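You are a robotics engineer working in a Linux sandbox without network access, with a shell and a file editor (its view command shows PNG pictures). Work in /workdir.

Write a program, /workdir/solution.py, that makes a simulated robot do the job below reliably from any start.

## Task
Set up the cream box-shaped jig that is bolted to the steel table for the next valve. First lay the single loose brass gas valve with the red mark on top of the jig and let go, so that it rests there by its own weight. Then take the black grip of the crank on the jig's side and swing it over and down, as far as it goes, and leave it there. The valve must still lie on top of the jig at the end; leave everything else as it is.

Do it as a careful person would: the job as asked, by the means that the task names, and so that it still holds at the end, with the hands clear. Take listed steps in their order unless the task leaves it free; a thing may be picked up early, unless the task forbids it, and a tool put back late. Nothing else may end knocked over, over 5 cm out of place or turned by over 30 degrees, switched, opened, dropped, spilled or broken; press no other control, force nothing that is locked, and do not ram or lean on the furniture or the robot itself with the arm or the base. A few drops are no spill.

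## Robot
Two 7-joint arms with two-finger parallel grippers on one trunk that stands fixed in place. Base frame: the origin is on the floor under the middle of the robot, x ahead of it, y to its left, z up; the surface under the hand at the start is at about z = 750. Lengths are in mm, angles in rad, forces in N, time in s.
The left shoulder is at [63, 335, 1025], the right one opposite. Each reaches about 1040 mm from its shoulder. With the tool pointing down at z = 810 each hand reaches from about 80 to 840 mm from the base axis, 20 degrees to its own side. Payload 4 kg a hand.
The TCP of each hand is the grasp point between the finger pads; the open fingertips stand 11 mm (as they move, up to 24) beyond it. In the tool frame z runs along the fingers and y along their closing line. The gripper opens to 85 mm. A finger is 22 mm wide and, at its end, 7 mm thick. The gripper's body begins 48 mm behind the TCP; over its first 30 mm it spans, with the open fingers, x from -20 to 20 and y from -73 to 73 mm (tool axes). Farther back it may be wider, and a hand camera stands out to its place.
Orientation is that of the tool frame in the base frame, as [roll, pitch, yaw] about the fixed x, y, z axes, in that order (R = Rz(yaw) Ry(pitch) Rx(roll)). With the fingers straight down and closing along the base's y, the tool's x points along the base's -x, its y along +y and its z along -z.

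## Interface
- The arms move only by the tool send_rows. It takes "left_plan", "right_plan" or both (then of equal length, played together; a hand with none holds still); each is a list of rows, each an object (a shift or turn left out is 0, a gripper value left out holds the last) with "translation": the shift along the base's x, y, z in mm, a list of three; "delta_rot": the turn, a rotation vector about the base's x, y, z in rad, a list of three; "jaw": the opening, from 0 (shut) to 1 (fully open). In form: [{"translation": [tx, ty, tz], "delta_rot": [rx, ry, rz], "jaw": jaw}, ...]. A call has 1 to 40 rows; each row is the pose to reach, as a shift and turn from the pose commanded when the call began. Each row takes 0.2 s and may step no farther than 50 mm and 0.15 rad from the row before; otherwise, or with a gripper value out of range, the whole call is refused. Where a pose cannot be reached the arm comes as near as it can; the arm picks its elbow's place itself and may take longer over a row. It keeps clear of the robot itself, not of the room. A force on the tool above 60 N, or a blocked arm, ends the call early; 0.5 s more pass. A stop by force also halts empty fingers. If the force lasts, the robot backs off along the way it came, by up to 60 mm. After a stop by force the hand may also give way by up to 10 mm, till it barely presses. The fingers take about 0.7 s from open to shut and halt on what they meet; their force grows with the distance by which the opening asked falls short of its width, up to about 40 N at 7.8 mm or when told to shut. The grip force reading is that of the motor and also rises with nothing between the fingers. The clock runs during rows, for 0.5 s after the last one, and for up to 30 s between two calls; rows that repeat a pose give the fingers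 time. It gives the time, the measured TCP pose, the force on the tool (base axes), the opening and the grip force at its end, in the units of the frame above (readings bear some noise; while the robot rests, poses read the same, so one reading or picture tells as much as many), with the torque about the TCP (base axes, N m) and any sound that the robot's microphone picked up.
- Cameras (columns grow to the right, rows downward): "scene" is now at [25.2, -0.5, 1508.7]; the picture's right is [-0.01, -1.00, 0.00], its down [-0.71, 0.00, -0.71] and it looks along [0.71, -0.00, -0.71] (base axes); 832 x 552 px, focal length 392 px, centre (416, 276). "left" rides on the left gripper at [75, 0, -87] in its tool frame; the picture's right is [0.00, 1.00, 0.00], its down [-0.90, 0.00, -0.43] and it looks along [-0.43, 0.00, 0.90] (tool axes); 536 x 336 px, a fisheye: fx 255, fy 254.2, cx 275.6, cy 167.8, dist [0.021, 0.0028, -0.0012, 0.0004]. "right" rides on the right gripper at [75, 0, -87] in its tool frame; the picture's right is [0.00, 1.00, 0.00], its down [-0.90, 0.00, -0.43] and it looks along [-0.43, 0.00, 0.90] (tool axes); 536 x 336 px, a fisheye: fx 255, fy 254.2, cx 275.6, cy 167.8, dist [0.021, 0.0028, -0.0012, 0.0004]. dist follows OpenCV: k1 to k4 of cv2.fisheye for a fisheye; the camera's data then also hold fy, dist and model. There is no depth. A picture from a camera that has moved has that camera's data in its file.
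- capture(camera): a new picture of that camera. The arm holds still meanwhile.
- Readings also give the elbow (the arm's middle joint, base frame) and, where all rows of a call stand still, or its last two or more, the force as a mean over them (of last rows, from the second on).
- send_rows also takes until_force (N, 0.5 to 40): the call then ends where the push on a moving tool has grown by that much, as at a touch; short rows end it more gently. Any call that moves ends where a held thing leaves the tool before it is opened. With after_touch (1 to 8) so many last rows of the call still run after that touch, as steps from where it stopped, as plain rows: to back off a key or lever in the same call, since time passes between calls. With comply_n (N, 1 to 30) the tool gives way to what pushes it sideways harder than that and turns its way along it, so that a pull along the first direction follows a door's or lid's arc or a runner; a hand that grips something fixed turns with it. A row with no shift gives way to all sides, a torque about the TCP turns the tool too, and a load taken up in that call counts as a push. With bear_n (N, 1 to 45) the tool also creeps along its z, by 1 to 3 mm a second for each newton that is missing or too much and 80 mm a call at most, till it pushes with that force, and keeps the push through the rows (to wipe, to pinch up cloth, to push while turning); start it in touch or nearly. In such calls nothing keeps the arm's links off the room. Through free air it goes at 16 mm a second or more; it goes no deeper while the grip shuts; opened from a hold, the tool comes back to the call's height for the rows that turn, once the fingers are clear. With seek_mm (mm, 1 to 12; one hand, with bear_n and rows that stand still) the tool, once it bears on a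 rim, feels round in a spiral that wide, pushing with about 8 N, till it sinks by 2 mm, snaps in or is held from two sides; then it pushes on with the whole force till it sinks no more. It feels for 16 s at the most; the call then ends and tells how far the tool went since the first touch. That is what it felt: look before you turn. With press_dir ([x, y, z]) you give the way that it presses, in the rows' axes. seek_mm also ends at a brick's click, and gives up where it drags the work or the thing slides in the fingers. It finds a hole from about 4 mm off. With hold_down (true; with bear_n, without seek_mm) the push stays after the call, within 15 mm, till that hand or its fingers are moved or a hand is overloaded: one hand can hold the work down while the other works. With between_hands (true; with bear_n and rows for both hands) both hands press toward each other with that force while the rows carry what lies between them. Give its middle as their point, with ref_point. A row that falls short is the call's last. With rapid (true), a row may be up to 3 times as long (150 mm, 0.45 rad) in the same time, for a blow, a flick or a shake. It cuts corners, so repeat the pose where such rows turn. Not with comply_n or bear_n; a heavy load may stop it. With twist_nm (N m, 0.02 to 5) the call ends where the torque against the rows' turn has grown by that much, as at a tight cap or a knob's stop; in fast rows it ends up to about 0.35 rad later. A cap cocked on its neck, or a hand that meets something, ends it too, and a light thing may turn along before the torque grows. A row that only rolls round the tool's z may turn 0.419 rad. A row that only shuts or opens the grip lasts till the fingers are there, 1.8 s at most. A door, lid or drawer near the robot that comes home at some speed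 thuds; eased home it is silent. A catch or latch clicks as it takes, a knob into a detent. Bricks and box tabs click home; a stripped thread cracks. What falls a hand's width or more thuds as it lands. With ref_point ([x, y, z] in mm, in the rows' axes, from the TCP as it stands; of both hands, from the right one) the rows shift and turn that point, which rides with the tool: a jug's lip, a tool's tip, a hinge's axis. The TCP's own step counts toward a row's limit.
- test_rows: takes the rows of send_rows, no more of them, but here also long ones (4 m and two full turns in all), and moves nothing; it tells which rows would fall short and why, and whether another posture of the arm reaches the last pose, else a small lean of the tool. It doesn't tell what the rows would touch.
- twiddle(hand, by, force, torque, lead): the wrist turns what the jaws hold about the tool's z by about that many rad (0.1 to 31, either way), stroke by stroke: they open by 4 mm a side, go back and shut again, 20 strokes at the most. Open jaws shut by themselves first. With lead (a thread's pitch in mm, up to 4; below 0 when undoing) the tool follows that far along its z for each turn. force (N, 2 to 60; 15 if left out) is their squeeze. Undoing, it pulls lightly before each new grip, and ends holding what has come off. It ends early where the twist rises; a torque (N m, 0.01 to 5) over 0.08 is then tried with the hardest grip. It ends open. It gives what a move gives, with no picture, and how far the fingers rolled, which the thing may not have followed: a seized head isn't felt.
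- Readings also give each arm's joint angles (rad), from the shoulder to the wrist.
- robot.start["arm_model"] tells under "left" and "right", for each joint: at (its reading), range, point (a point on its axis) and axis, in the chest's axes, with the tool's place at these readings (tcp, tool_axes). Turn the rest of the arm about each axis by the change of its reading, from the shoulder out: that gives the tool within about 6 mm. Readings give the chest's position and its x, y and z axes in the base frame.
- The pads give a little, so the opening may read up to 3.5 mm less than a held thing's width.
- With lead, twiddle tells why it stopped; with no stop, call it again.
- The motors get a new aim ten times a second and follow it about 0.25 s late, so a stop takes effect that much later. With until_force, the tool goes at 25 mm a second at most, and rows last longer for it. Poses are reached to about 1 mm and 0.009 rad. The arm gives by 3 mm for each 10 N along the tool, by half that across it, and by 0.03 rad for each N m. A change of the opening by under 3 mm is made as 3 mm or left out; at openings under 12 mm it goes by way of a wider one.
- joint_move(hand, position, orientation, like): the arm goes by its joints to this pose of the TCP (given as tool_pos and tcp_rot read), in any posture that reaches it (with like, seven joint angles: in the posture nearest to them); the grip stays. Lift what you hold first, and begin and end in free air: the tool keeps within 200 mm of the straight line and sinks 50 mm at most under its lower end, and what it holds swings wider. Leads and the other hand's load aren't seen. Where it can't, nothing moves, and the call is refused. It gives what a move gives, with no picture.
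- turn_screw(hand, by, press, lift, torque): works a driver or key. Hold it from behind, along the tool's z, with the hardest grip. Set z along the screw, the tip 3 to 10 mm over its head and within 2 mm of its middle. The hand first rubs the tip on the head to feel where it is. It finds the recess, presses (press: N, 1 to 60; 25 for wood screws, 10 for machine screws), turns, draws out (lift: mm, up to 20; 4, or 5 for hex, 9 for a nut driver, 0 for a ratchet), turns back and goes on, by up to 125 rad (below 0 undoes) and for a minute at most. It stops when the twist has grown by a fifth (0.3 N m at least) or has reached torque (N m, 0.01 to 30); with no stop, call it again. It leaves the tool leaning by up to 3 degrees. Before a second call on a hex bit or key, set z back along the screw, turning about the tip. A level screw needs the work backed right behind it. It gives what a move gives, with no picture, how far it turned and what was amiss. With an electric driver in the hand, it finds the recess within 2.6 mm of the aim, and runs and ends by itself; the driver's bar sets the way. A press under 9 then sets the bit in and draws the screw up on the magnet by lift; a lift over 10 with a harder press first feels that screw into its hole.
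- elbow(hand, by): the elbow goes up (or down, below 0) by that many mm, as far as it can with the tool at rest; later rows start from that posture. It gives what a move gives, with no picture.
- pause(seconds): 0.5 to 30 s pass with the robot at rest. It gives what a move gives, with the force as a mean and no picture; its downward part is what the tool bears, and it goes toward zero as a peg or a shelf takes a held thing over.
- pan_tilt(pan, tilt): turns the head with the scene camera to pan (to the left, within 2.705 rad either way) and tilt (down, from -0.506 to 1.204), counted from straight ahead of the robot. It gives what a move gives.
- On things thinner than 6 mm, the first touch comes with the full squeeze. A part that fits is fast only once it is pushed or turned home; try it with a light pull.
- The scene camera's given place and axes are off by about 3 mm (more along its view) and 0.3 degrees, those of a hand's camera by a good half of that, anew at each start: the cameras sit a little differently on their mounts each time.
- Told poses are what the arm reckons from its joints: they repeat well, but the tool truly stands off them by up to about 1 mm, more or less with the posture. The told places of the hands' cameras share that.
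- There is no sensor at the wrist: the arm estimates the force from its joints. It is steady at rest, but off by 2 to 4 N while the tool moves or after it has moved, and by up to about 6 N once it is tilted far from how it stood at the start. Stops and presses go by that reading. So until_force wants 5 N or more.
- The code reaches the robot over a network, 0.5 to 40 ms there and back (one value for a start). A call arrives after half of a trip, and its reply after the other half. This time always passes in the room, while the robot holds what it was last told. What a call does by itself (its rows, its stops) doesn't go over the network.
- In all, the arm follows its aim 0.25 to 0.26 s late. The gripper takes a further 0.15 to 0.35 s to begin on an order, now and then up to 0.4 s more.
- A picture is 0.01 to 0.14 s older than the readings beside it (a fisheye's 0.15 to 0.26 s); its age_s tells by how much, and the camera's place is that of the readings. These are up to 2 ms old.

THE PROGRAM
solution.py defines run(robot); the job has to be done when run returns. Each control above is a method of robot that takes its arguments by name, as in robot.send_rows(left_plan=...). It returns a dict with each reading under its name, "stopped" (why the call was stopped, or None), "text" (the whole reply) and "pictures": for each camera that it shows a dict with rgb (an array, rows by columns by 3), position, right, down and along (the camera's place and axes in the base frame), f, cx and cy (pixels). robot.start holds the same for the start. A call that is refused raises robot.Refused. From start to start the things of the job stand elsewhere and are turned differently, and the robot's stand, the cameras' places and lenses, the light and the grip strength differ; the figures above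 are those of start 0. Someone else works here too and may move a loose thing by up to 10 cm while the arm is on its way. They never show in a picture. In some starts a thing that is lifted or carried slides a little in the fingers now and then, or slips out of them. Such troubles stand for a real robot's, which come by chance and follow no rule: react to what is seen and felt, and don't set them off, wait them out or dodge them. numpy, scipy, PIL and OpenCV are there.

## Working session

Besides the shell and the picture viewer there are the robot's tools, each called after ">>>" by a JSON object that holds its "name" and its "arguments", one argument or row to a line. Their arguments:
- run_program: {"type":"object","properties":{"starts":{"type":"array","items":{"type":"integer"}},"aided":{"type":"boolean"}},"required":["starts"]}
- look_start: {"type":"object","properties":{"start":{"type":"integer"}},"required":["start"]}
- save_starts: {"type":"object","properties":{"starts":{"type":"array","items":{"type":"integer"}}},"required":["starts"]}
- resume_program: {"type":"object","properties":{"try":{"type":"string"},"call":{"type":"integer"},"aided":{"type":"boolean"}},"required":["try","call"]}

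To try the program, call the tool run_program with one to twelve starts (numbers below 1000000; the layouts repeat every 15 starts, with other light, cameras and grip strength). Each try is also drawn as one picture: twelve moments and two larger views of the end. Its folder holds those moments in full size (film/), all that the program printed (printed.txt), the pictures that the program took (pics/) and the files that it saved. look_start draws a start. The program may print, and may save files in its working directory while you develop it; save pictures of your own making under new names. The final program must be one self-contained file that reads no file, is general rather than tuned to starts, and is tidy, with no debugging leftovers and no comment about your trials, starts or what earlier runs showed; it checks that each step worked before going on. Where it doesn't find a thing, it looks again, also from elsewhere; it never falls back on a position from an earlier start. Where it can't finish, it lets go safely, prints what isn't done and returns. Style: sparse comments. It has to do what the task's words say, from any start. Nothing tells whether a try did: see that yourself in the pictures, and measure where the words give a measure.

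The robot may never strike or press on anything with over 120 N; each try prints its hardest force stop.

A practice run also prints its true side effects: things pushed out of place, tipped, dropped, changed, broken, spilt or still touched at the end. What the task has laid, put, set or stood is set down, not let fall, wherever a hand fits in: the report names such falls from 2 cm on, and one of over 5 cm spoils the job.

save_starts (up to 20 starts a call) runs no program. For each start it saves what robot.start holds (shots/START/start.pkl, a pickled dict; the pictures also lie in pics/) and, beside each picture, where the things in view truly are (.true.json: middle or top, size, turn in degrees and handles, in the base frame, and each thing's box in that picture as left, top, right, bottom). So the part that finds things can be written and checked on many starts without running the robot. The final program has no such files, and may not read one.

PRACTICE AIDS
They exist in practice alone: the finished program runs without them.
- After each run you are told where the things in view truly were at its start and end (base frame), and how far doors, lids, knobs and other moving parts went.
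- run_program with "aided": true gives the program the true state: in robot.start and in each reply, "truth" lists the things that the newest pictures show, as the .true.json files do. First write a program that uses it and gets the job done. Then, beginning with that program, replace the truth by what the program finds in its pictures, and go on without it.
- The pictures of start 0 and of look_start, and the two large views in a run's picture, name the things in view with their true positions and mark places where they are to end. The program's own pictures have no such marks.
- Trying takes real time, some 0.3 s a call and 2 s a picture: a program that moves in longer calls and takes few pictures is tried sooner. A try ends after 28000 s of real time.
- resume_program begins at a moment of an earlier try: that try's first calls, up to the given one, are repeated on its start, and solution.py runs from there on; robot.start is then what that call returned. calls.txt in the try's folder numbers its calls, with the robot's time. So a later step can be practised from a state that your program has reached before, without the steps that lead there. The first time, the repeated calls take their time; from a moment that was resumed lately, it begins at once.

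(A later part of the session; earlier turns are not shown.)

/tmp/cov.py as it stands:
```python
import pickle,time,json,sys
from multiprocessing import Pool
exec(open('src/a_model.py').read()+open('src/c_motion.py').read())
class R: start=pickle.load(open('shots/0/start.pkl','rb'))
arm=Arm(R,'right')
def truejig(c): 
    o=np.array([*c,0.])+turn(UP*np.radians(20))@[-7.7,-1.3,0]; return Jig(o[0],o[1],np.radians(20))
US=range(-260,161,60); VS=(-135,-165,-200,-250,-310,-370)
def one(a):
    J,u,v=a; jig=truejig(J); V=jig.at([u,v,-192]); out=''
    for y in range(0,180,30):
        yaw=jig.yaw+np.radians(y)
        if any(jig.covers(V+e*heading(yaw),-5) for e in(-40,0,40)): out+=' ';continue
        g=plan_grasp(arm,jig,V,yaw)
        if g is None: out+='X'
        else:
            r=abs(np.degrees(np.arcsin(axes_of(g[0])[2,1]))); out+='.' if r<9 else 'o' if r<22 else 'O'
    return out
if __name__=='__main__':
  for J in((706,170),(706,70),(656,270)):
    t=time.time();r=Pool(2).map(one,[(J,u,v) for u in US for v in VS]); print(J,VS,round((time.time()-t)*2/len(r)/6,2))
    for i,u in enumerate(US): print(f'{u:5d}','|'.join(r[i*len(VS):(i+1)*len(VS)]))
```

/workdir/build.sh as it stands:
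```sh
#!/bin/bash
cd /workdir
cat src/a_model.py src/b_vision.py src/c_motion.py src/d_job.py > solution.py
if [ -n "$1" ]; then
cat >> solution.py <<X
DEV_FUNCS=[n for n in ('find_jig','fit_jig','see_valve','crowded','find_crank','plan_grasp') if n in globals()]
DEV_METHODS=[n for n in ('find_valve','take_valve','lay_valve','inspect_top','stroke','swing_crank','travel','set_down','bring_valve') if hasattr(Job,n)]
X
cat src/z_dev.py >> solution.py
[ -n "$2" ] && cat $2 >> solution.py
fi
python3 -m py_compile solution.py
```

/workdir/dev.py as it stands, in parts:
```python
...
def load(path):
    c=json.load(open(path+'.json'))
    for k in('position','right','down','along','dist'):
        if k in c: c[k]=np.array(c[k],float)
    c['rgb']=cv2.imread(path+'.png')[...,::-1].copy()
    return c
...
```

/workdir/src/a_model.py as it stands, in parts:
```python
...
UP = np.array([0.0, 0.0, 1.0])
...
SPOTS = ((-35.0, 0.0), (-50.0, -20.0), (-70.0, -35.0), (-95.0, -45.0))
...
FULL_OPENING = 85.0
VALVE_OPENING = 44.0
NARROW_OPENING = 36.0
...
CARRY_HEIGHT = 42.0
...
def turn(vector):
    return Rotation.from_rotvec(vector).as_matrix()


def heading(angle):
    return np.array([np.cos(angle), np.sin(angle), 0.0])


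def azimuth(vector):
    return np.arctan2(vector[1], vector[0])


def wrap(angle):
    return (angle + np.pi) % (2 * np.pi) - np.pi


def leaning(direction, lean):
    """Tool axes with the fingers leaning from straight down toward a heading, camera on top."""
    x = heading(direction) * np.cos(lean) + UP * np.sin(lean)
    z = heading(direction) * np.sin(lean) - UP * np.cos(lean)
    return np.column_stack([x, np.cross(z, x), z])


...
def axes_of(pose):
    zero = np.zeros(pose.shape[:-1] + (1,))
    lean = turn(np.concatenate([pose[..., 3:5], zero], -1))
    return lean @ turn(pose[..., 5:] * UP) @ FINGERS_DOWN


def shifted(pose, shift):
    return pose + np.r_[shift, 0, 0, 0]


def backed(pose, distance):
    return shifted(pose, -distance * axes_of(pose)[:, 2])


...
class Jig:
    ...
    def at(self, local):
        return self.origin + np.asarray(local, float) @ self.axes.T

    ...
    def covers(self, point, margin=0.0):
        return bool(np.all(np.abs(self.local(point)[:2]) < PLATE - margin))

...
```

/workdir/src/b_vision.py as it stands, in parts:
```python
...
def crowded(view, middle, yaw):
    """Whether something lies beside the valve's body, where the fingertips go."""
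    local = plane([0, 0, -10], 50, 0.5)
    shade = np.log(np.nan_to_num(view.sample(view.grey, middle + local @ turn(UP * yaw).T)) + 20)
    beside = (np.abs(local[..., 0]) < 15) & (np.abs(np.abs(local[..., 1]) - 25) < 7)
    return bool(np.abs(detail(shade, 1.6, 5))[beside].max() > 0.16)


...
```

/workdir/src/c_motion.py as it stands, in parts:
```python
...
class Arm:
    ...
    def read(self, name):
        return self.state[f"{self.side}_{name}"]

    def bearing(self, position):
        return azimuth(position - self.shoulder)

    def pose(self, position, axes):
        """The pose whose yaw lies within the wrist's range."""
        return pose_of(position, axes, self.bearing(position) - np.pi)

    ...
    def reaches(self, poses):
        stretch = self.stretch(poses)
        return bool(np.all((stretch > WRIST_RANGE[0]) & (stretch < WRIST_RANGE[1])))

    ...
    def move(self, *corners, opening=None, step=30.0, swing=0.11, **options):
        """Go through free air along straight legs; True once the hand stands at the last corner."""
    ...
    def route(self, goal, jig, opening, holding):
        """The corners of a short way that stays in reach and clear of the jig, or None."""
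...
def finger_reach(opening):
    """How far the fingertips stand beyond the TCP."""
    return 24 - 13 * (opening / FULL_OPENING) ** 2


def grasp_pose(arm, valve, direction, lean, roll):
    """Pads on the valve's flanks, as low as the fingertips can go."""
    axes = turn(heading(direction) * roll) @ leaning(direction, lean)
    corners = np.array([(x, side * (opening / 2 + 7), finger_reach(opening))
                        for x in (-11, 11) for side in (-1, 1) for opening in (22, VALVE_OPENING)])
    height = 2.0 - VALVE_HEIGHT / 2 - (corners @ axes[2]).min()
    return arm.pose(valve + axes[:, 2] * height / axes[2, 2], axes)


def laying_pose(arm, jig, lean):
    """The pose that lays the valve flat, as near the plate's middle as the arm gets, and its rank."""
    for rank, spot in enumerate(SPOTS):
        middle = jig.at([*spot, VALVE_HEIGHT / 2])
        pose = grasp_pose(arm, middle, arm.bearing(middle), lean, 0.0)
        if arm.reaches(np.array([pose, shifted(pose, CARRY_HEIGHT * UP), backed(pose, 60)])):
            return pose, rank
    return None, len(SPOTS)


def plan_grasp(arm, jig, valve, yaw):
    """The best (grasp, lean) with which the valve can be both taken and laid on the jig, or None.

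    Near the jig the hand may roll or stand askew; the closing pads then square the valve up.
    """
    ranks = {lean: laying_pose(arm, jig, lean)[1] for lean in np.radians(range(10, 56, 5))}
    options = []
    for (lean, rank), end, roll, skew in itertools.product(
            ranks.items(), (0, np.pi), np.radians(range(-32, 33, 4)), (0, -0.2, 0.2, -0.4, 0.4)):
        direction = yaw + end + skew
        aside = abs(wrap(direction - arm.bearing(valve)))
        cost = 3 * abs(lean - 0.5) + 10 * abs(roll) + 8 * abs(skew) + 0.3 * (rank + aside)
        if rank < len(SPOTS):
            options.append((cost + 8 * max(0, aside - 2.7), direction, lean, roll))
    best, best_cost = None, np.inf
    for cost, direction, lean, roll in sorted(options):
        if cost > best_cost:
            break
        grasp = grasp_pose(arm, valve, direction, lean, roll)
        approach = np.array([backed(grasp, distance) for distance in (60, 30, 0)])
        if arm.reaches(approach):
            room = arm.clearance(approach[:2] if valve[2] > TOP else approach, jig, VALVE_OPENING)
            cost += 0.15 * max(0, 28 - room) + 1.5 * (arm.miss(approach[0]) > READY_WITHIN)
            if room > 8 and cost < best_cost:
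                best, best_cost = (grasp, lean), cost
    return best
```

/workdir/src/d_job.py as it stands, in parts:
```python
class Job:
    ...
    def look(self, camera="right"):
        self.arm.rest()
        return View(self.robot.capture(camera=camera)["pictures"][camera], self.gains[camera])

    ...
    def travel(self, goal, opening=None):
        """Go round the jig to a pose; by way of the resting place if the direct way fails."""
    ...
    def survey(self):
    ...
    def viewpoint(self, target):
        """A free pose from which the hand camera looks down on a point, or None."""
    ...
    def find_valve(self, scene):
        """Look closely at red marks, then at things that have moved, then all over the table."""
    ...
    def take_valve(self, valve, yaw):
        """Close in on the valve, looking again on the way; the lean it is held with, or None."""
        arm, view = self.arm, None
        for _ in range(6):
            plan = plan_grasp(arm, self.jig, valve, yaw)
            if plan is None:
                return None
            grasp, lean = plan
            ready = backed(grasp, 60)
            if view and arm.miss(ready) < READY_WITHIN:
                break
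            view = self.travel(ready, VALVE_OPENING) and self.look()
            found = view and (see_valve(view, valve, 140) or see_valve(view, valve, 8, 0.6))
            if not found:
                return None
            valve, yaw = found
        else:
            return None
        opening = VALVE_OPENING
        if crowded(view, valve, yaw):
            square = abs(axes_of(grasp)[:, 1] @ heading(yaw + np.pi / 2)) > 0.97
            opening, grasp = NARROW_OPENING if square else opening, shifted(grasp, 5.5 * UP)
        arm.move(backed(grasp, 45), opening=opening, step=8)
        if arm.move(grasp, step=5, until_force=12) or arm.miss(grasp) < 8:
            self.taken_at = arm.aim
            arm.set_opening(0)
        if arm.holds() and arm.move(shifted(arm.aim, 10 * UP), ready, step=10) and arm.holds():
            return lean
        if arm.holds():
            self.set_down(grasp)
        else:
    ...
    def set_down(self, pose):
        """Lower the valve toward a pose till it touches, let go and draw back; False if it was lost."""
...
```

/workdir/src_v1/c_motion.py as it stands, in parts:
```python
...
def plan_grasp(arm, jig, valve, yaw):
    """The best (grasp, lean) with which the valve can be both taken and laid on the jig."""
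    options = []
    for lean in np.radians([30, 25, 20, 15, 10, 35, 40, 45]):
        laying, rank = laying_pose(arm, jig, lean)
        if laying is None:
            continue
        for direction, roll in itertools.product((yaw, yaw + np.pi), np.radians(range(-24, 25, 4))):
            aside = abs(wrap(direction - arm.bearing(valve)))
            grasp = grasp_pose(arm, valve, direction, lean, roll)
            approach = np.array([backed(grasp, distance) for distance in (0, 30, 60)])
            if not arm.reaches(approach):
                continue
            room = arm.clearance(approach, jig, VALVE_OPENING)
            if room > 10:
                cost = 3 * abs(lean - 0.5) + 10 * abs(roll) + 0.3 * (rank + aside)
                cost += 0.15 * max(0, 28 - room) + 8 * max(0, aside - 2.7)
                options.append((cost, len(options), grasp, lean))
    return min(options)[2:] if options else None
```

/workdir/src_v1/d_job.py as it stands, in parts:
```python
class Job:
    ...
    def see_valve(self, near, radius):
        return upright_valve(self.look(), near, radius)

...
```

```bash
cd /workdir && for s in 0 1 6 13; do echo == $s; grep -v -E "travel True|_jig|find_crank|plan_grasp" runs/012_start$s/log.txt | sed -E 's/ F \[[^]]*\]//; s/ q \[[^]]*\]//; s/ C-?0.0//' | cut -c1-150 | sed -n '6,48p'; done
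```

```text
== 0
  > see_valve ([ 647.31 -275.34  763.  ], 0.606)
  > find_valve ([ 647.31 -275.34  763.  ], 0.606)
Not forced 32 0
11 16.7 send_ 11 [633.6, -336.6, 831.8] w 44.0 0.0  V[645.0, -281.0, 763.0] 35.0 t0
13 capture right  V[645.0, -281.0, 763.0] 35.0 t0
  > see_valve ([ 647.   -274.57  763.  ], 0.599)
Not forced 32 0
  > crowded True
14 18.9 send_ 2 [635.2, -326.2, 825.1] w 44.0 0.0  V[645.0, -281.0, 763.0] 35.0 t0
15 21.4 send_ 10 [642.3, -295.9, 791.9] w 44.0 0.0  V[645.0, -281.0, 763.0] 35.0 t0
16 23.0 send_ 1 [643.8, -296.7, 797.9] w 0.0 30.3  V[642.0, -269.0, 763.0] 26.0 t0
18 25.8 send_ 1 [643.4, -296.7, 797.6] w 44.0 0.0  V[642.0, -269.0, 763.0] 26.0 t0
20 28.5 send_ 5 [633.0, -336.5, 831.0] w 44.0 0.1  V[642.0, -269.0, 763.0] 26.0 t0
  > take_valve None
21 32.6 send_ 17 [358.4, -625.6, 1104.8] w 44.0 0.0  V[642.0, -269.0, 763.0] 26.0 t0
23 capture scene  V[642.0, -269.0, 763.0] 26.0 t0
25 38.0 send_ 14 [622.0, -273.3, 903.5] w 85.3 0.0  V[642.0, -269.0, 763.0] 26.0 t0
27 capture right  V[642.0, -269.0, 763.0] 26.0 t0
  > see_valve ([ 644.13 -264.67  763.  ], 0.446)
  > find_valve ([ 644.13 -264.67  763.  ], 0.446)
Not forced 32 0
29 42.1 send_ 8 [620.6, -322.6, 831.0] w 44.4 0.0  V[642.0, -269.0, 763.0] 26.0 t0
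31 capture right  V[642.0, -269.0, 763.0] 26.0 t0
  > see_valve ([ 644.5  -263.77  763.  ], 0.434)
Not forced 32 0
  > crowded True
32 44.4 send_ 2 [623.8, -312.0, 825.3] w 44.4 0.0  V[642.0, -269.0, 763.0] 26.0 t0
33 47.6 send_ 10 [635.8, -284.7, 792.4] w 44.4 0.0  V[642.0, -269.0, 763.0] 26.0 t0
34 49.0 send_ 1 [637.6, -285.6, 797.8] w 0.0 29.9  V[641.0, -258.0, 763.0] 17.0 t0
36 51.8 send_ 1 [637.6, -285.9, 797.8] w 44.0 0.1  V[641.0, -257.0, 763.0] 16.0 t0
38 54.3 send_ 5 [619.5, -322.8, 831.4] w 44.0 0.2  V[641.0, -257.0, 763.0] 16.0 t0
  > take_valve None
39 58.4 send_ 17 [358.3, -625.7, 1105.2] w 44.0 0.0  V[641.0, -257.0, 763.0] 16.0 t0
41 capture scene  V[641.0, -257.0, 763.0] 16.0 t0
43 63.1 send_ 14 [620.2, -261.6, 903.0] w 85.3 0.1  V[641.0, -257.0, 763.0] 16.0 t0
45 capture right  V[641.0, -257.0, 763.0] 16.0 t0
  > see_valve ([ 643.42 -253.61  763.  ], 0.283)
  > find_valve ([ 643.42 -253.61  763.  ], 0.283)
Not forced 32 0
47 66.1 send_ 6 [610.7, -307.4, 832.3] w 44.4 0.0  V[641.0, -257.0, 763.0] 16.0 t0
49 capture right  V[641.0, -257.0, 763.0] 16.0 t0
  > see_valve ([ 644.64 -253.08  763.  ], 0.275)
Not forced 32 0
== 1
  > see_valve ([ 517.69 -265.25  763.  ], -1.561)
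  > find_valve ([ 517.69 -265.25  763.  ], -1.561)
Not forced 32 0.4
11 20.7 send_ 24 [575.1, -290.9, 831.6] w 44.1 0.0  V[517.0, -262.0, 763.0] -89.0 t0
13 capture right  V[517.0, -262.0, 763.0] -89.0 t0
  > see_valve ([ 515.56 -264.1   763.  ], -1.554)
Not forced 32 0.4
  > crowded True
14 22.9 send_ 2 [564.4, -286.1, 826.4] w 44.1 0.1  V[517.0, -262.0, 763.0] -89.0 t0
15 26.1 send_ 10 [535.0, -272.4, 791.9] w 44.1 0.0  V[517.0, -262.0, 763.0] -89.0 t0
16 27.5 send_ 1 [537.7, -272.9, 797.2] w 0.0 11.1  V[510.0, -262.0, 763.0] -81.0 t0
18 30.2 send_ 1 [537.3, -273.0, 797.5] w 44.3 0.1  V[510.0, -263.0, 763.0] -82.0 t0
20 32.8 send_ 5 [573.1, -288.9, 831.6] w 44.3 0.1  V[510.0, -263.0, 763.0] -82.0 t0
  > take_valve None
21 36.8 send_ 17 [359.0, -625.1, 1105.0] w 44.3 0.0  V[510.0, -263.0, 763.0] -82.0 t0
23 capture scene  V[510.0, -263.0, 763.0] -82.0 t0
25 41.9 send_ 13 [487.2, -257.1, 903.0] w 85.3 0.1  V[510.0, -263.0, 763.0] -82.0 t0
27 capture right  V[510.0, -263.0, 763.0] -82.0 t0
  > see_valve ([ 510.49 -265.45  763.  ], -1.430)
  > find_valve ([ 510.49 -265.45  763.  ], -1.430)
Not forced 32 0.4
29 49.9 send_ 26 [570.0, -283.5, 831.7] w 44.1 0.1  V[510.0, -263.0, 763.0] -82.0 t0
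31 capture right  V[510.0, -263.0, 763.0] -82.0 t0
  > see_valve ([ 508.79 -264.7   763.  ], -1.425)
Not forced 32 0.4
  > crowded True
32 52.1 send_ 2 [559.2, -279.8, 825.8] w 44.3 0.2  V[510.0, -263.0, 763.0] -82.0 t0
33 54.6 send_ 10 [529.9, -270.7, 792.5] w 44.3 0.2  V[510.0, -263.0, 763.0] -82.0 t0
34 60.1 send_ 1 [531.5, -270.3, 797.2] w 0.0 10.8  V[503.0, -264.0, 763.0] -75.0 t0
36 62.9 send_ 1 [531.8, -270.4, 797.3] w 44.1 0.0  V[503.0, -264.0, 763.0] -76.0 t0
38 65.5 send_ 5 [569.1, -281.5, 831.3] w 44.1 0.1  V[503.0, -264.0, 763.0] -76.0 t0
  > take_valve None
39 70.4 send_ 18 [359.7, -624.3, 1104.8] w 44.1 0.1  V[503.0, -264.0, 763.0] -76.0 t0
41 capture scene  V[503.0, -264.0, 763.0] -76.0 t0
43 74.7 send_ 13 [480.4, -256.8, 902.8] w 85.3 0.0  V[503.0, -264.0, 763.0] -76.0 t0
45 capture right  V[503.0, -264.0, 763.0] -76.0 t0
  > see_valve ([ 504.13 -266.8   763.  ], -1.318)
  > find_valve ([ 504.13 -266.8   763.  ], -1.318)
Not forced 32 0.4
46 79.5 send_ 15 [359.3, -625.1, 1104.7] w 85.3 0.1  V[503.0, -264.0, 763.0] -76.0 t0
  > travel False
  > take_valve None
47 80.2 send_ 1 [360.3, -624.6, 1104.2] w 85.3 0.1  V[503.0, -264.0, 763.0] -76.0 t0
== 6
  > see_valve ([ 605.89 -313.32  763.  ], 3.137)
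  > find_valve ([ 605.89 -313.32  763.  ], 3.137)
Not forced 32 0.4
11 18.6 send_ 8 [579.3, -369.1, 830.7] w 44.0 0.0  V[609.0, -312.0, 763.0] 180.0 t0
13 capture right  V[609.0, -312.0, 763.0] 180.0 t0
  > see_valve ([ 605.29 -313.77  763.  ], -3.134)
Not forced 32 0.4
  > crowded True
14 21.5 send_ 2 [584.0, -362.3, 826.6] w 44.0 0.0  V[609.0, -312.0, 763.0] 180.0 t0
15 24.0 send_ 10 [595.8, -333.5, 792.9] w 44.0 0.1  V[609.0, -312.0, 763.0] 180.0 t0
16 25.5 send_ 1 [596.9, -335.1, 796.1] w 0.0 22.6  V[610.0, -306.0, 763.0] -172.0 t0
18 27.8 send_ 1 [595.9, -334.1, 792.5] w 43.5 0.2  V[609.0, -301.0, 763.0] 178.0 t0
20 30.4 send_ 5 [579.5, -371.1, 831.8] w 43.5 0.0  V[609.0, -301.0, 763.0] 178.0 t0
  > take_valve None
21 34.0 send_ 15 [356.4, -624.6, 1105.5] w 43.5 0.1  V[609.0, -301.0, 763.0] 178.0 t0
23 capture scene  V[609.0, -301.0, 763.0] 178.0 t0
25 38.4 send_ 13 [592.0, -296.7, 902.5] w 85.2 0.1  V[609.0, -301.0, 763.0] 178.0 t0
27 capture right  V[609.0, -301.0, 763.0] 178.0 t0
  > see_valve ([ 605.71 -301.61  763.  ], 3.114)
  > find_valve ([ 605.71 -301.61  763.  ], 3.114)
Not forced 32 0.4
29 41.8 send_ 8 [577.8, -358.2, 832.2] w 44.5 0.1  V[609.0, -301.0, 763.0] 178.0 t0
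31 capture right  V[609.0, -301.0, 763.0] 178.0 t0
  > see_valve ([ 605.22 -302.33  763.  ], 3.126)
Not forced 32 0.4
  > crowded True
32 43.9 send_ 2 [582.6, -349.7, 825.4] w 44.5 0.1  V[609.0, -301.0, 763.0] 178.0 t0
33 46.5 send_ 10 [595.6, -322.3, 792.4] w 44.5 0.0  V[609.0, -301.0, 763.0] 178.0 t0
34 47.8 send_ 1 [596.6, -322.7, 796.3] w 0.0 18.9  V[610.0, -295.0, 763.0] -174.0 t0
36 50.5 send_ 1 [596.3, -322.9, 796.4] w 44.0 0.1  V[609.0, -295.0, 763.0] -174.0 t0
38 53.2 send_ 5 [578.4, -359.5, 831.8] w 44.0 0.1  V[609.0, -295.0, 763.0] -174.0 t0
  > take_valve None
39 56.9 send_ 15 [356.2, -623.7, 1105.1] w 44.0 0.0  V[609.0, -295.0, 763.0] -174.0 t0
40 61.6 joint 0 [356.8, -623.9, 1105.2] w 44.0 0.1  V[609.0, -295.0, 763.0] -174.0 t0
43 capture scene  V[609.0, -295.0, 763.0] -174.0 t0
45 67.0 send_ 13 [592.2, -289.8, 903.1] w 85.2 0.1  V[609.0, -295.0, 763.0] -174.0 t0
47 capture right  V[609.0, -295.0, 763.0] -174.0 t0
  > see_valve ([ 606.3  -296.33  763.  ], -3.044)
  > find_valve ([ 606.3  -296.33  763.  ], -3.044)
Not forced 32 0.4
49 70.5 send_ 9 [586.0, -355.7, 831.8] w 44.5 0.0  V[609.0, -295.0, 763.0] -174.0 t0
51 capture right  V[609.0, -295.0, 763.0] -174.0 t0
  > see_valve ([ 605.66 -297.1   763.  ], -3.033)
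== 13
  > see_valve ([ 549.37 -325.07  763.  ], -0.316)
  > find_valve ([ 549.37 -325.07  763.  ], -0.316)
Not forced -24 -0.4
11 16.7 send_ 12 [536.1, -273.2, 832.7] w 44.1 0.1  V[545.0, -323.0, 763.0] -19.0 t0
13 capture right  V[545.0, -323.0, 763.0] -19.0 t0
  > see_valve ([ 549.99 -325.59  763.  ], -0.314)
Not forced -24 -0.4
  > crowded True
14 18.9 send_ 2 [539.3, -282.9, 826.0] w 44.1 0.1  V[545.0, -323.0, 763.0] -19.0 t0
15 21.2 send_ 9 [546.1, -309.5, 790.4] w 44.1 0.0  V[545.0, -323.0, 763.0] -19.0 t0
16 23.2 send_ 1 [545.9, -309.0, 792.0] w 27.3 35.7  V[547.0, -321.0, 763.0] -30.0 t2
18 26.1 send_ 7 [537.3, -272.6, 832.9] w 25.6 35.6  V[538.0, -286.0, 802.0] -34.0 t9
  > take_valve 0.524
20 34.4 send_ 39 [658.4, 94.2, 1024.3] w 25.2 35.9  V[664.0, 101.0, 992.0] 41.0 t13
21 35.7 send_ 1 [658.4, 94.0, 1024.1] w 60.9 0.0  V[656.0, 84.0, 968.0] 6.0 t0
24 39.2 send_ 2 [641.6, 82.2, 1058.4] w 60.9 0.1  V[656.0, 84.0, 968.0] 6.0 t0
  > lay_valve False
25 44.9 send_ 26 [362.5, -624.5, 1104.1] w 60.9 0.0  V[656.0, 84.0, 968.0] 6.0 t0
27 capture scene  V[656.0, 84.0, 968.0] 6.0 t0
29 50.6 send_ 20 [630.2, 7.6, 1085.5] w 85.3 0.1  V[656.0, 84.0, 968.0] 6.0 t0
31 capture right  V[656.0, 84.0, 968.0] 6.0 t0
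  > see_valve ([662.84  87.59 968.  ], 0.267)
  > inspect_top ([662.84  87.59 968.  ], 0.267)
  > find_valve ([662.84  87.59 968.  ], 0.267)
33 53.5 send_ 3 [625.4, 77.4, 1034.4] w 44.3 0.0  V[656.0, 84.0, 968.0] 6.0 t0
35 capture right  V[656.0, 84.0, 968.0] 6.0 t0
  > see_valve ([662.22  83.7  968.  ], 0.101)
  > crowded False
36 55.8 send_ 3 [631.7, 80.7, 1021.4] w 44.3 0.1  V[656.0, 84.0, 968.0] 6.0 t0
37 58.3 send_ 10 [654.3, 82.9, 982.2] w 44.3 0.0  V[656.0, 84.0, 968.0] 6.0 t0
38 59.6 send_ 1 [654.2, 83.0, 982.1] w 23.9 35.6  V[656.0, 83.0, 968.0] 6.0 t0
40 62.7 send_ 8 [623.6, 79.2, 1034.2] w 23.9 36.5  V[625.0, 79.0, 1020.0] 6.0 t0
  > take_valve 0.524
42 64.8 send_ 8 [663.2, 94.6, 1024.6] w 23.9 36.1  V[665.0, 95.0, 1010.0] 36.0 t0
43 69.8 send_ 21 [663.3, 95.5, 982.1] w 23.9 35.6  V[665.0, 96.0, 968.0] 36.0 t0 stopped in row 21 (right hand): the force on the tool changed by as m
44 71.1 send_ 1 [663.2, 95.5, 982.0] w 44.1 0.1  V[665.0, 96.0, 968.0] 36.0 t0
46 74.0 send_ 7 [638.6, 77.5, 1034.2] w 44.1 0.0  V[665.0, 96.0, 968.0] 36.0 t0
  > set_down True
  > lay_valve True
48 75.7 send_ 5 [633.2, 6.9, 1084.9] w 84.8 0.1  V[665.0, 96.0, 968.0] 36.0 t0
50 capture right  V[665.0, 96.0, 968.0] 36.0 t0
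  > see_valve ([670.91 101.59 968.  ], 0.619)
  > inspect_top ([670.91 101.59 968.  ], 0.619)
```

```bash
cd /workdir && python3 - <<'E'
def sub(p,a,b):
    s=open(p).read(); assert s.count(a)==1,(p,a,s.count(a)); open(p,'w').write(s.replace(a,b))
sub('src/d_job.py',"""        if crowded(view, valve, yaw):
            square = abs(axes_of(grasp)[:, 1] @ heading(yaw + np.pi / 2)) > 0.97
            opening, grasp = NARROW_OPENING if square else opening, shifted(grasp, 5.5 * UP)
""","""        square = abs(axes_of(grasp)[:, 1] @ heading(yaw + np.pi / 2)) > 0.985
        if square and crowded(view, valve, yaw):
            opening, grasp = NARROW_OPENING, shifted(grasp, 5.5 * UP)
""")
E
cat > /tmp/p1.py <<'E'

_mode={}
def plan_grasp(arm,jig,valve,yaw):
    lean,roll,skew=_mode['c']
    d=yaw if np.cos(yaw-arm.bearing(valve))>0 else yaw+np.pi
    sg=_mode['s']
    return grasp_pose(arm,valve,d+skew*sg,np.radians(lean),np.radians(roll)*sg),np.radians(lean)
def _t(self):
    arm=self.arm; self.survey(); found=self.find_valve(self.first_scene); home=found
    for i,c in enumerate([(30,16,0),(30,20,0),(30,24,0),(15,24,0),(45,20,0),(30,0,.4),(45,12,.4),(30,12,-.4),(30,20,.2),(30,20,-.2),(15,28,0),(55,0,.3)]):
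        _mode['c']=c; _mode['s']=(-1)**i
        lean=self.take_valve(*found)
        v={t['name']:t for t in arm.state['truth']}.get('red-dot gas valve')
        A=axes_of(arm.aim)
        print('Not',c,bool(lean),arm.read('gripper_width'),v and (np.round((np.array(v['centre'])-arm.aim[:3])@A),v['tilt'],round(np.degrees(wrap(2*(np.radians(v['yaw'])-azimuth(np.cross(A[:,1],UP)))))/2)))
        if lean:
            d=home[1] if np.cos(home[1]-arm.bearing(home[0]))>0 else home[1]+np.pi
            p=grasp_pose(arm,home[0],d,lean,0); arm.move(shifted(p,42*UP)); self.set_down(p)
        self.travel(self.viewpoint(home[0]),FULL_OPENING)
        found=see_valve(self.look(),home[0],150)
Job.run=_t
E
./build.sh dev /tmp/p1.py
```

```text
(no output)
```

>>> {"name": "run_program", "arguments": {
  "starts": [13,10],
  "aided": true
}}

```text
start 13: the program ran to its end; ended at 293 s after 206 calls; force stops 0; side effects: none; picture: runs/013_start13/film.png
truly, at the start (base frame, mm): red-dot gas valve middle [545.0, -323.0, 763.0], turned -19.0 degrees; bolted assembly jig middle [706.0, 120.0, 858.0], turned 0.0 degrees; assembly jig crank middle [765.0, 2.0, 912.0], turned to -0.0 degrees (shut 0.0, open 100.0); table fan blades middle [460.0, 520.0, 1089.0], turned to -0.0 degrees (shut 0.0, open 360.0)
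truly, at the end (base frame, mm): red-dot gas valve middle [541.0, -322.0, 763.0], turned -18.0 degrees; bolted assembly jig middle [706.0, 120.0, 858.0], turned 0.0 degrees; assembly jig crank middle [765.0, 2.0, 912.0], turned to -0.0 degrees (shut 0.0, open 100.0); five-valve manifold middle [614.0, -719.0, 806.0], turned 72.0 degrees; table fan blades middle [460.0, 520.0, 1089.0], turned to -0.0 degrees (shut 0.0, open 360.0)
truly, parts that move: assembly jig crank turns from 0 (shut) to 100 (open) degrees: -0 at the start, -0 to -0 on the way, -0 at the end; table fan blades turns from 0 (shut) to 360 (open) degrees: -0 at the start, -0 to -0 on the way, -0 at the end
Not (30, 16, 0) True 23.9 (array([-4.,  0., 18.]), 16, 1)
Not (30, 20, 0) True 23.9 (array([-7., -0., 25.]), 20, 0)
  > travel False
  > take_valve None
Not (30, 24, 0) False 84.8 (array([343., -80., 341.]), 0, -63)
Not (15, 24, 0) True 24.8 (array([-4., -1., 26.]), 17, 1)
  > travel False
  > take_valve None
Not (45, 20, 0) False 84.8 (array([343., -81., 342.]), 0, -63)
  > take_valve None
Not (30, 0, 0.4) False 44.1 (array([-12.,  -1.,  70.]), 0, 13)
  > travel False
  > take_valve None
Not (45, 12, 0.4) False 85.3 (array([345., -89., 342.]), 0, -73)
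  > take_valve None
Not (30, 12, -0.4) False 44.3 (array([-12.,   3.,  75.]), 0, 2)
Not (30, 20, 0.2) True 23.9 (array([-3., -0., 21.]), 21, -1)
Not (30, 20, -0.2) True 23.9 (array([-7.,  0., 23.]), 19, 0)
Not (15, 28, 0) True 25.6 (array([-5.,  2., 29.]), 15, -2)
Not (55, 0, 0.3) True 23.9 (array([-5.,  0., 13.]), 0, 0)
Not done: the valve does not lie on top of the jig.
Not done: the crank is not swung down to its stop.

start 10: the program ran to its end; ended at 346 s after 249 calls; force stops 0; side effects: none; picture: runs/013_start10/film.png
truly, at the start (base frame, mm): red-dot gas valve middle [660.0, -302.0, 763.0], turned -179.0 degrees; bolted assembly jig middle [706.0, 170.0, 858.0], turned 0.0 degrees; assembly jig crank middle [765.0, 52.0, 912.0], turned to -0.0 degrees (shut 0.0, open 100.0)
truly, at the end (base frame, mm): red-dot gas valve middle [655.0, -303.0, 763.0], turned -179.0 degrees; bolted assembly jig middle [706.0, 170.0, 858.0], turned 0.0 degrees; assembly jig crank middle [765.0, 52.0, 912.0], turned to -0.0 degrees (shut 0.0, open 100.0); five-valve manifold middle [614.0, -669.0, 806.0], turned 72.0 degrees
truly, parts that move: assembly jig crank turns from 0 (shut) to 100 (open) degrees: -0 at the start, -0 to -0 on the way, -0 at the end
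Not (30, 16, 0) True 24.2 (array([ 5., -0., 24.]), 16, 1)
Not (30, 20, 0) True 24.2 (array([ 2., -1., 25.]), 19, 0)
Not (30, 24, 0) True 25.0 (array([ 1.,  1., 34.]), 19, -2)
Not (15, 24, 0) True 24.2 (array([ 4., -0., 25.]), 25, 1)
Not (45, 20, 0) True 24.2 (array([-1., -0., 30.]), 21, 0)
Not (30, 0, 0.4) True 24.2 (array([ 5.,  1., 19.]), 0, -1)
Not (45, 12, 0.4) True 24.2 (array([ 8., -0., 29.]), 12, 0)
Not (30, 12, -0.4) True 24.2 (array([ 6.,  1., 22.]), 12, 0)
Not (30, 20, 0.2) True 24.2 (array([ 7.,  0., 26.]), 20, -1)
Not (30, 20, -0.2) True 24.2 (array([ 5., -1., 26.]), 20, 0)
Not (15, 28, 0) True 25.4 (array([ 5.,  3., 32.]), 16, -2)
Not (55, 0, 0.3) True 24.2 (array([-0., -1., 18.]), 0, 0)
Not done: the valve does not lie on top of the jig.
Not done: the crank is not swung down to its stop.
```

```bash
cd /workdir && grep -B9 "Not (30, 0, 0.4)\|Not (30, 12, -0.4)" runs/013_start13/log.txt | sed -E 's/ q \[[^]]*\]//; s/ C-?0.0//' | cut -c1-220
python3 - <<'E'
def sub(p,a,b):
    s=open(p).read(); assert s.count(a)==1,(p,a,s.count(a)); open(p,'w').write(s.replace(a,b))
C,D='src/c_motion.py','src/d_job.py'
sub(C,"def grasp_pose(arm, valve, direction, lean, roll):","def grasp_pose(arm, valve, direction, lean, roll=0.0, opening=VALVE_OPENING):")
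sub(C,"""    corners = np.array([(x, side * (opening / 2 + 7), finger_reach(opening))
                        for x in (-11, 11) for side in (-1, 1) for opening in (22, VALVE_OPENING)])""","""    corners = np.array([(x, side * (width / 2 + 7), finger_reach(width))
                        for x in (-11, 11) for side in (-1, 1) for width in (22, opening)])""")
sub(C,"arm.bearing(middle), lean, 0.0)","arm.bearing(middle), lean)")
sub(C,"The best (grasp, lean) with which the valve can be both taken and laid on the jig, or None.","The best (grasp, lean, opening) with which the valve can be both taken and laid, or None.")
sub(C,"np.radians(range(-32, 33, 4))","np.radians(range(-24, 25, 4))")
sub(C,"""        cost = 3 * abs(lean - 0.5) + 10 * abs(roll) + 8 * abs(skew) + 0.3 * (rank + aside)
        if rank < len(SPOTS):
            options.append((cost + 8 * max(0, aside - 2.7), direction, lean, roll))
""","""        cost = 3 * abs(lean - 0.5) + 7 * abs(skew) + 0.3 * (rank + aside) + 8 * max(0, aside - 2.7)
        cost += 8 * abs(roll) + 20 * max(0, abs(roll) - 0.25)
        if rank < len(SPOTS):
            options.append((cost, direction, lean, roll, VALVE_OPENING + 28 * abs(skew)))
""")
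sub(C,"for cost, direction, lean, roll in sorted(options):","for cost, direction, lean, roll, opening in sorted(options):")
sub(C,"grasp = grasp_pose(arm, valve, direction, lean, roll)","grasp = grasp_pose(arm, valve, direction, lean, roll, opening)")
sub(C,"approach, jig, VALVE_OPENING)","approach, jig, opening)")
sub(C,"best, best_cost = (grasp, lean), cost","best, best_cost = (grasp, lean, opening), cost")
sub(D,"grasp, lean = plan","grasp, lean, opening = plan")
sub(D,"self.travel(ready, VALVE_OPENING)","self.travel(ready, opening)")
sub(D,"        opening = VALVE_OPENING\n","")
E
sed -i "s/'o' if r<22/'o' if r<18/" /tmp/cov.py; python3 /tmp/cov.py; python3 test_plan.py
```

```text
86 capture right  V[548.0, -325.0, 763.0] -18.0 t0
  > see_valve ([ 553.6  -327.32  763.  ], -0.318)
87 125.2 send_ 2 [529.5, -306.9, 816.0] F [2.1, 0.9, -0.2] w 44.1 0.1  V[548.0, -325.0, 763.0] -18.0 t0
88 127.7 send_ 10 [547.1, -322.0, 778.2] F [0.7, 2.0, -0.8] w 44.1 0.2  V[548.0, -325.0, 763.0] -18.0 t0
89 129.5 send_ 1 [547.2, -322.0, 778.3] F [0.5, 1.3, 1.3] w 23.9 35.8  V[550.0, -324.0, 763.0] -42.0 t1
91 132.3 send_ 8 [529.2, -306.3, 821.4] F [3.7, 0.1, -2.5] w 0.0 27.4  V[544.0, -318.0, 763.0] -28.0 t0 stopped in row 7 (right hand): the held thing left the tool; the commanded pose is now the measured one
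92 133.6 send_ 1 [529.2, -306.1, 821.5] F [3.7, 0.1, -2.5] w 44.1 0.0  V[544.0, -318.0, 763.0] -28.0 t0
94 135.3 send_ 1 [524.5, -301.7, 829.3] F [2.4, 0.3, -2.2] w 44.1 0.2  V[544.0, -318.0, 763.0] -28.0 t0
  > take_valve None
Not (30, 0, 0.4) False 44.1 (array([-12.,  -1.,  70.]), 0, 13)
--
107 capture right  V[544.0, -318.0, 763.0] -28.0 t0
  > see_valve ([ 549.3 -321.8  763. ], -0.494)
108 152.0 send_ 3 [517.0, -306.7, 818.8] F [1.0, 1.2, -0.8] w 44.3 0.1  V[544.0, -318.0, 763.0] -28.0 t0
109 154.5 send_ 10 [539.0, -317.6, 780.2] F [1.5, 2.4, -0.7] w 44.3 0.0  V[544.0, -318.0, 763.0] -28.0 t0
110 156.3 send_ 1 [538.9, -317.5, 780.4] F [1.4, 2.4, -0.7] w 23.9 35.7  V[542.0, -321.0, 765.0] -6.0 t12
112 158.8 send_ 8 [524.5, -310.4, 811.2] F [2.3, 0.2, -1.7] w 0.0 28.6  V[536.0, -324.0, 763.0] -3.0 t0 stopped in row 6 (right hand): the held thing left the tool; the commanded pose is now the measured one
113 160.1 send_ 1 [524.5, -310.3, 811.2] F [2.3, 0.3, -1.7] w 44.3 0.0  V[536.0, -324.0, 763.0] -3.0 t0
115 162.2 send_ 3 [510.2, -303.9, 831.4] F [2.5, 0.3, -4.4] w 44.3 0.2  V[536.0, -324.0, 763.0] -3.0 t0
  > take_valve None
Not (30, 12, -0.4) False 44.3 (array([-12.,   3.,  75.]), 0, 2)
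(706, 170) (-135, -165, -200, -250, -310, -370) 0.1
 -260 ......|......|......|......|......|......
 -200 ......|......|......|......|......|......
 -140 Xo   O|.....o|.....o|......|......|......
  -80 Xo   O|o...oo|....oo|......|......|......
  -20 Xo   X|....OO|...ooo|...oo.|...o..|......
   40 Xo   X|....XO|....Oo|...oo.|...oo.|..oo..
  100 Xo   X|...OXX|...OXo|o..OOo|...Ooo|...O..
  160 XXo  X|o.oXXX|o..XXO|...XX.|..oXo.|..OXo.
(706, 70) (-135, -165, -200, -250, -310, -370) 0.12
 -260 ......|......|......|......|......|......
 -200 ......|......|......|......|......|......
 -140 Xo   O|.....o|......|......|......|......
  -80 Xo   O|o...oo|....oo|......|......|......
  -20 Xo   X|....OO|....oo|...oo.|...o..|......
   40 Xo   X|....XO|....Oo|....o.|...oo.|...o..
  100 Xo   X|...oXX|...OXo|o..OOo|..oOo.|...oo.
  160 Xoo  X|o.oXXX|o..XXO|...XXo|..oXO.|..OXo.
(656, 270) (-135, -165, -200, -250, -310, -370) 0.11
 -260 ......|......|......|......|......|......
 -200 ......|......|......|......|......|......
 -140 Xo   o|......|......|......|......|......
  -80 Xo   O|o...oo|....oo|......|......|......
  -20 Xo   X|....oO|....oo|....o.|....o.|......
   40 Xo   X|....XO|....Oo|...oO.|...oo.|......
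  100 Xo   X|...oXX|...oXo|o..oOo|...Ooo|...Oo.
  160 Xoo  X|o.oXXX|...XXO|...XX.|...XO.|...Xo.
0 [-204. -402.] [645.0, -281.0, 763.0] 30 0 []
1 [-301. -293.] [517.0, -262.0, 763.0] 30 0 []
2 [  40. -282.] [783.0, 15.0, 763.0] 30 1 []
3 [-328. -343.] [508.0, -318.0, 763.0] 30 0 []
4 [ -33. -245.] [752.0, -125.0, 763.0] 30 0 []
5 [-326. -298.] [495.0, -225.0, 763.0] 30 0 []
6 [-214. -324.] [609.0, -312.0, 763.0] 30 0 []
7 [-331. -301.] [491.0, -230.0, 763.0] 30 0 []
8 [  -6. -266.] [785.0, -186.0, 763.0] 30 1 []
9 [  21. -267.] [810.0, -128.0, 763.0] 30 0 []
10 [-197. -427.] [660.0, -302.0, 763.0] 30 0 []
11 [-426. -274.] [393.0, -337.0, 763.0] 30 0 []
12 [-309. -380.] [489.0, -197.0, 763.0] 30 0 []
13 [-295. -360.] [545.0, -323.0, 763.0] 30 0 []
14 [-239. -366.] [550.0, -159.0, 763.0] 30 0 []
```

```bash
cd /workdir && cat > /tmp/cov2.py <<'E'
import pickle,time,json,sys
from multiprocessing import Pool
exec(''.join(open(f'src/{n}.py').read() for n in('a_model','b_vision','c_motion','d_job')))
class R: start=pickle.load(open('shots/0/start.pkl','rb'))
job=Job(R); arm=job.arm; A0=arm.aim
def truejig(c): 
    o=np.array([*c,0.])+turn(UP*np.radians(20))@[-7.7,-1.3,0]; return Jig(o[0],o[1],np.radians(20))
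US=(-500,-420,-340,-260,-200,-140,-80,-20,40,100); VS=(-60,-140,-170,-200,-250,-310,-400,-480)
park=arm.pose(arm.shoulder + [300, -290, 80], leaning(np.pi / 4, 0.0))
def way(a,b,jig,o,h):
    arm.aim=a; return arm.route(b,jig,o,h)
def one(a):
    J,u,v=a; job.jig=jig=truejig(J); V=jig.at([u,v,-192]); out=''
    if V[0]<290: return '------'
    if jig.covers(V,-5): return '      '
    vp=job.viewpoint(V)
    if vp is None: return 'vvvvvv'
    if way(park,vp,jig,85,False) is None: return 'wwwwww'
    for y in range(0,180,30):
        yaw=jig.yaw+np.radians(y)
        if any(jig.covers(V+e*heading(yaw),-5) for e in(-40,0,40)): out+=' ';continue
        g=plan_grasp(arm,jig,V,yaw)
        if g is None: out+='X'; continue
        rd=backed(g[0],60); L=shifted(laying_pose(arm,jig,g[1])[0],CARRY_HEIGHT*UP)
        c=1*(way(vp,rd,jig,85,False) is None)+2*(way(rd,L,jig,24,True) is None)+4*(way(rd,park,jig,44,False) is None)
        out+=str(c) if c else '.'
    return out
if __name__=='__main__':
  for J in((706,170),(706,70),(656,270)):
    t=time.time();r=Pool(2).map(one,[(J,u,v) for u in US for v in VS]); print(J,VS,round((time.time()-t)*2/len(r)/6,2))
    for i,u in enumerate(US): print(f'{u:5d}','|'.join(r[i*len(VS):(i+1)*len(VS)]))
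E
python3 /tmp/cov2.py; sed -n '/def route/,/return best/p' src/c_motion.py
```

```text
(706, 170) (-60, -140, -170, -200, -250, -310, -400, -480) 0.09
 -500 ------|------|------|......|......|......|......|......
 -420 ......|......|......|......|......|......|......|......
 -340 ......|......|......|......|......|......|......|......
 -260 ......|......|......|......|......|......|......|......
 -200   ... |......|......|......|......|......|......|......
 -140       |..   .|......|......|......|......|......|......
  -80       |..   .|......|......|......|......|......|......
  -20       |..   X|......|......|......|......|......|......
   40       |..   X|....X.|......|......|......|......|......
  100       |..   X|....XX|....X.|......|......|......|......
(706, 70) (-60, -140, -170, -200, -250, -310, -400, -480) 0.1
 -500 ------|------|------|......|......|......|......|......
 -420 ......|......|......|......|......|......|......|......
 -340 ......|......|......|......|......|......|......|......
 -260 ......|......|......|......|......|......|......|......
 -200   ... |......|......|......|......|......|......|......
 -140       |..   .|......|......|......|......|......|......
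  -80       |..   .|......|......|......|......|......|......
  -20       |..   X|......|......|......|......|......|......
   40       |..   X|....X.|......|......|......|......|......
  100       |..   X|...7XX|....X.|......|......|......|......
(656, 270) (-60, -140, -170, -200, -250, -310, -400, -480) 0.08
 -500 ------|------|------|------|------|------|......|......
 -420 ------|......|......|......|......|......|......|......
 -340 ......|......|......|......|......|......|......|......
 -260 ......|......|......|......|......|......|......|......
 -200   ... |......|......|......|......|......|......|......
 -140       |..   .|......|......|......|......|......|......
  -80       |..   .|......|......|......|......|......|......
  -20       |..   X|......|......|......|......|......|......
   40       |..   X|......|......|......|......|......|......
  100       |vvvvvv|....XX|...2X.|......|......|......|......
    def route(self, goal, jig, opening, holding):
        """The corners of a short way that stays in reach and clear of the jig, or None."""
        start, hub = self.aim, jig.at([-290, -270, 0])
        low, high = sorted((start, goal), key=lambda pose: pose[2])
        ways = [[goal]]
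        for share, top in itertools.product((0, 0.3, 0.6, 1), (high[2], TOP + 100)):
            via = low[:2] + share * (hub[:2] - low[:2])
            way = [np.r_[via, low[2:]], np.r_[via, top, high[3:]]]
            ways.append((way if low is start else way[::-1]) + [goal])
        ends = self.clearance(np.array([start, goal]), jig, opening, holding)
        best, best_cost = None, np.inf
        for way in ways:
            poses = between([start, *way], 15)
            room = self.clearance(poses, jig, opening, holding)
            if room < min(ends - 2, 15) or not self.reaches(poses[min(3, len(poses) - 1):]):
                continue
            cost = len(poses) + 3 * max(0, 40 - room)
            if cost < best_cost:
                best, best_cost = way, cost
        return best
```

```bash
cd /workdir && python3 - <<'E'
def sub(p,a,b):
    s=open(p).read(); assert s.count(a)==1,(p,a,s.count(a)); open(p,'w').write(s.replace(a,b))
C='src/c_motion.py'
sub(C,"""            if room < min(ends - 2, 15) or not self.reaches(poses[min(3, len(poses) - 1):]):
                continue
            cost = len(poses) + 3 * max(0, 40 - room)
            if cost < best_cost:
""","""            cost = len(poses) + 3 * max(0, 40 - room) + 200 * (not self.reaches(poses))
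            if room > min(ends - 4, 10) and cost < best_cost:
""")
E
./build.sh dev
```

```text
(no output)
```

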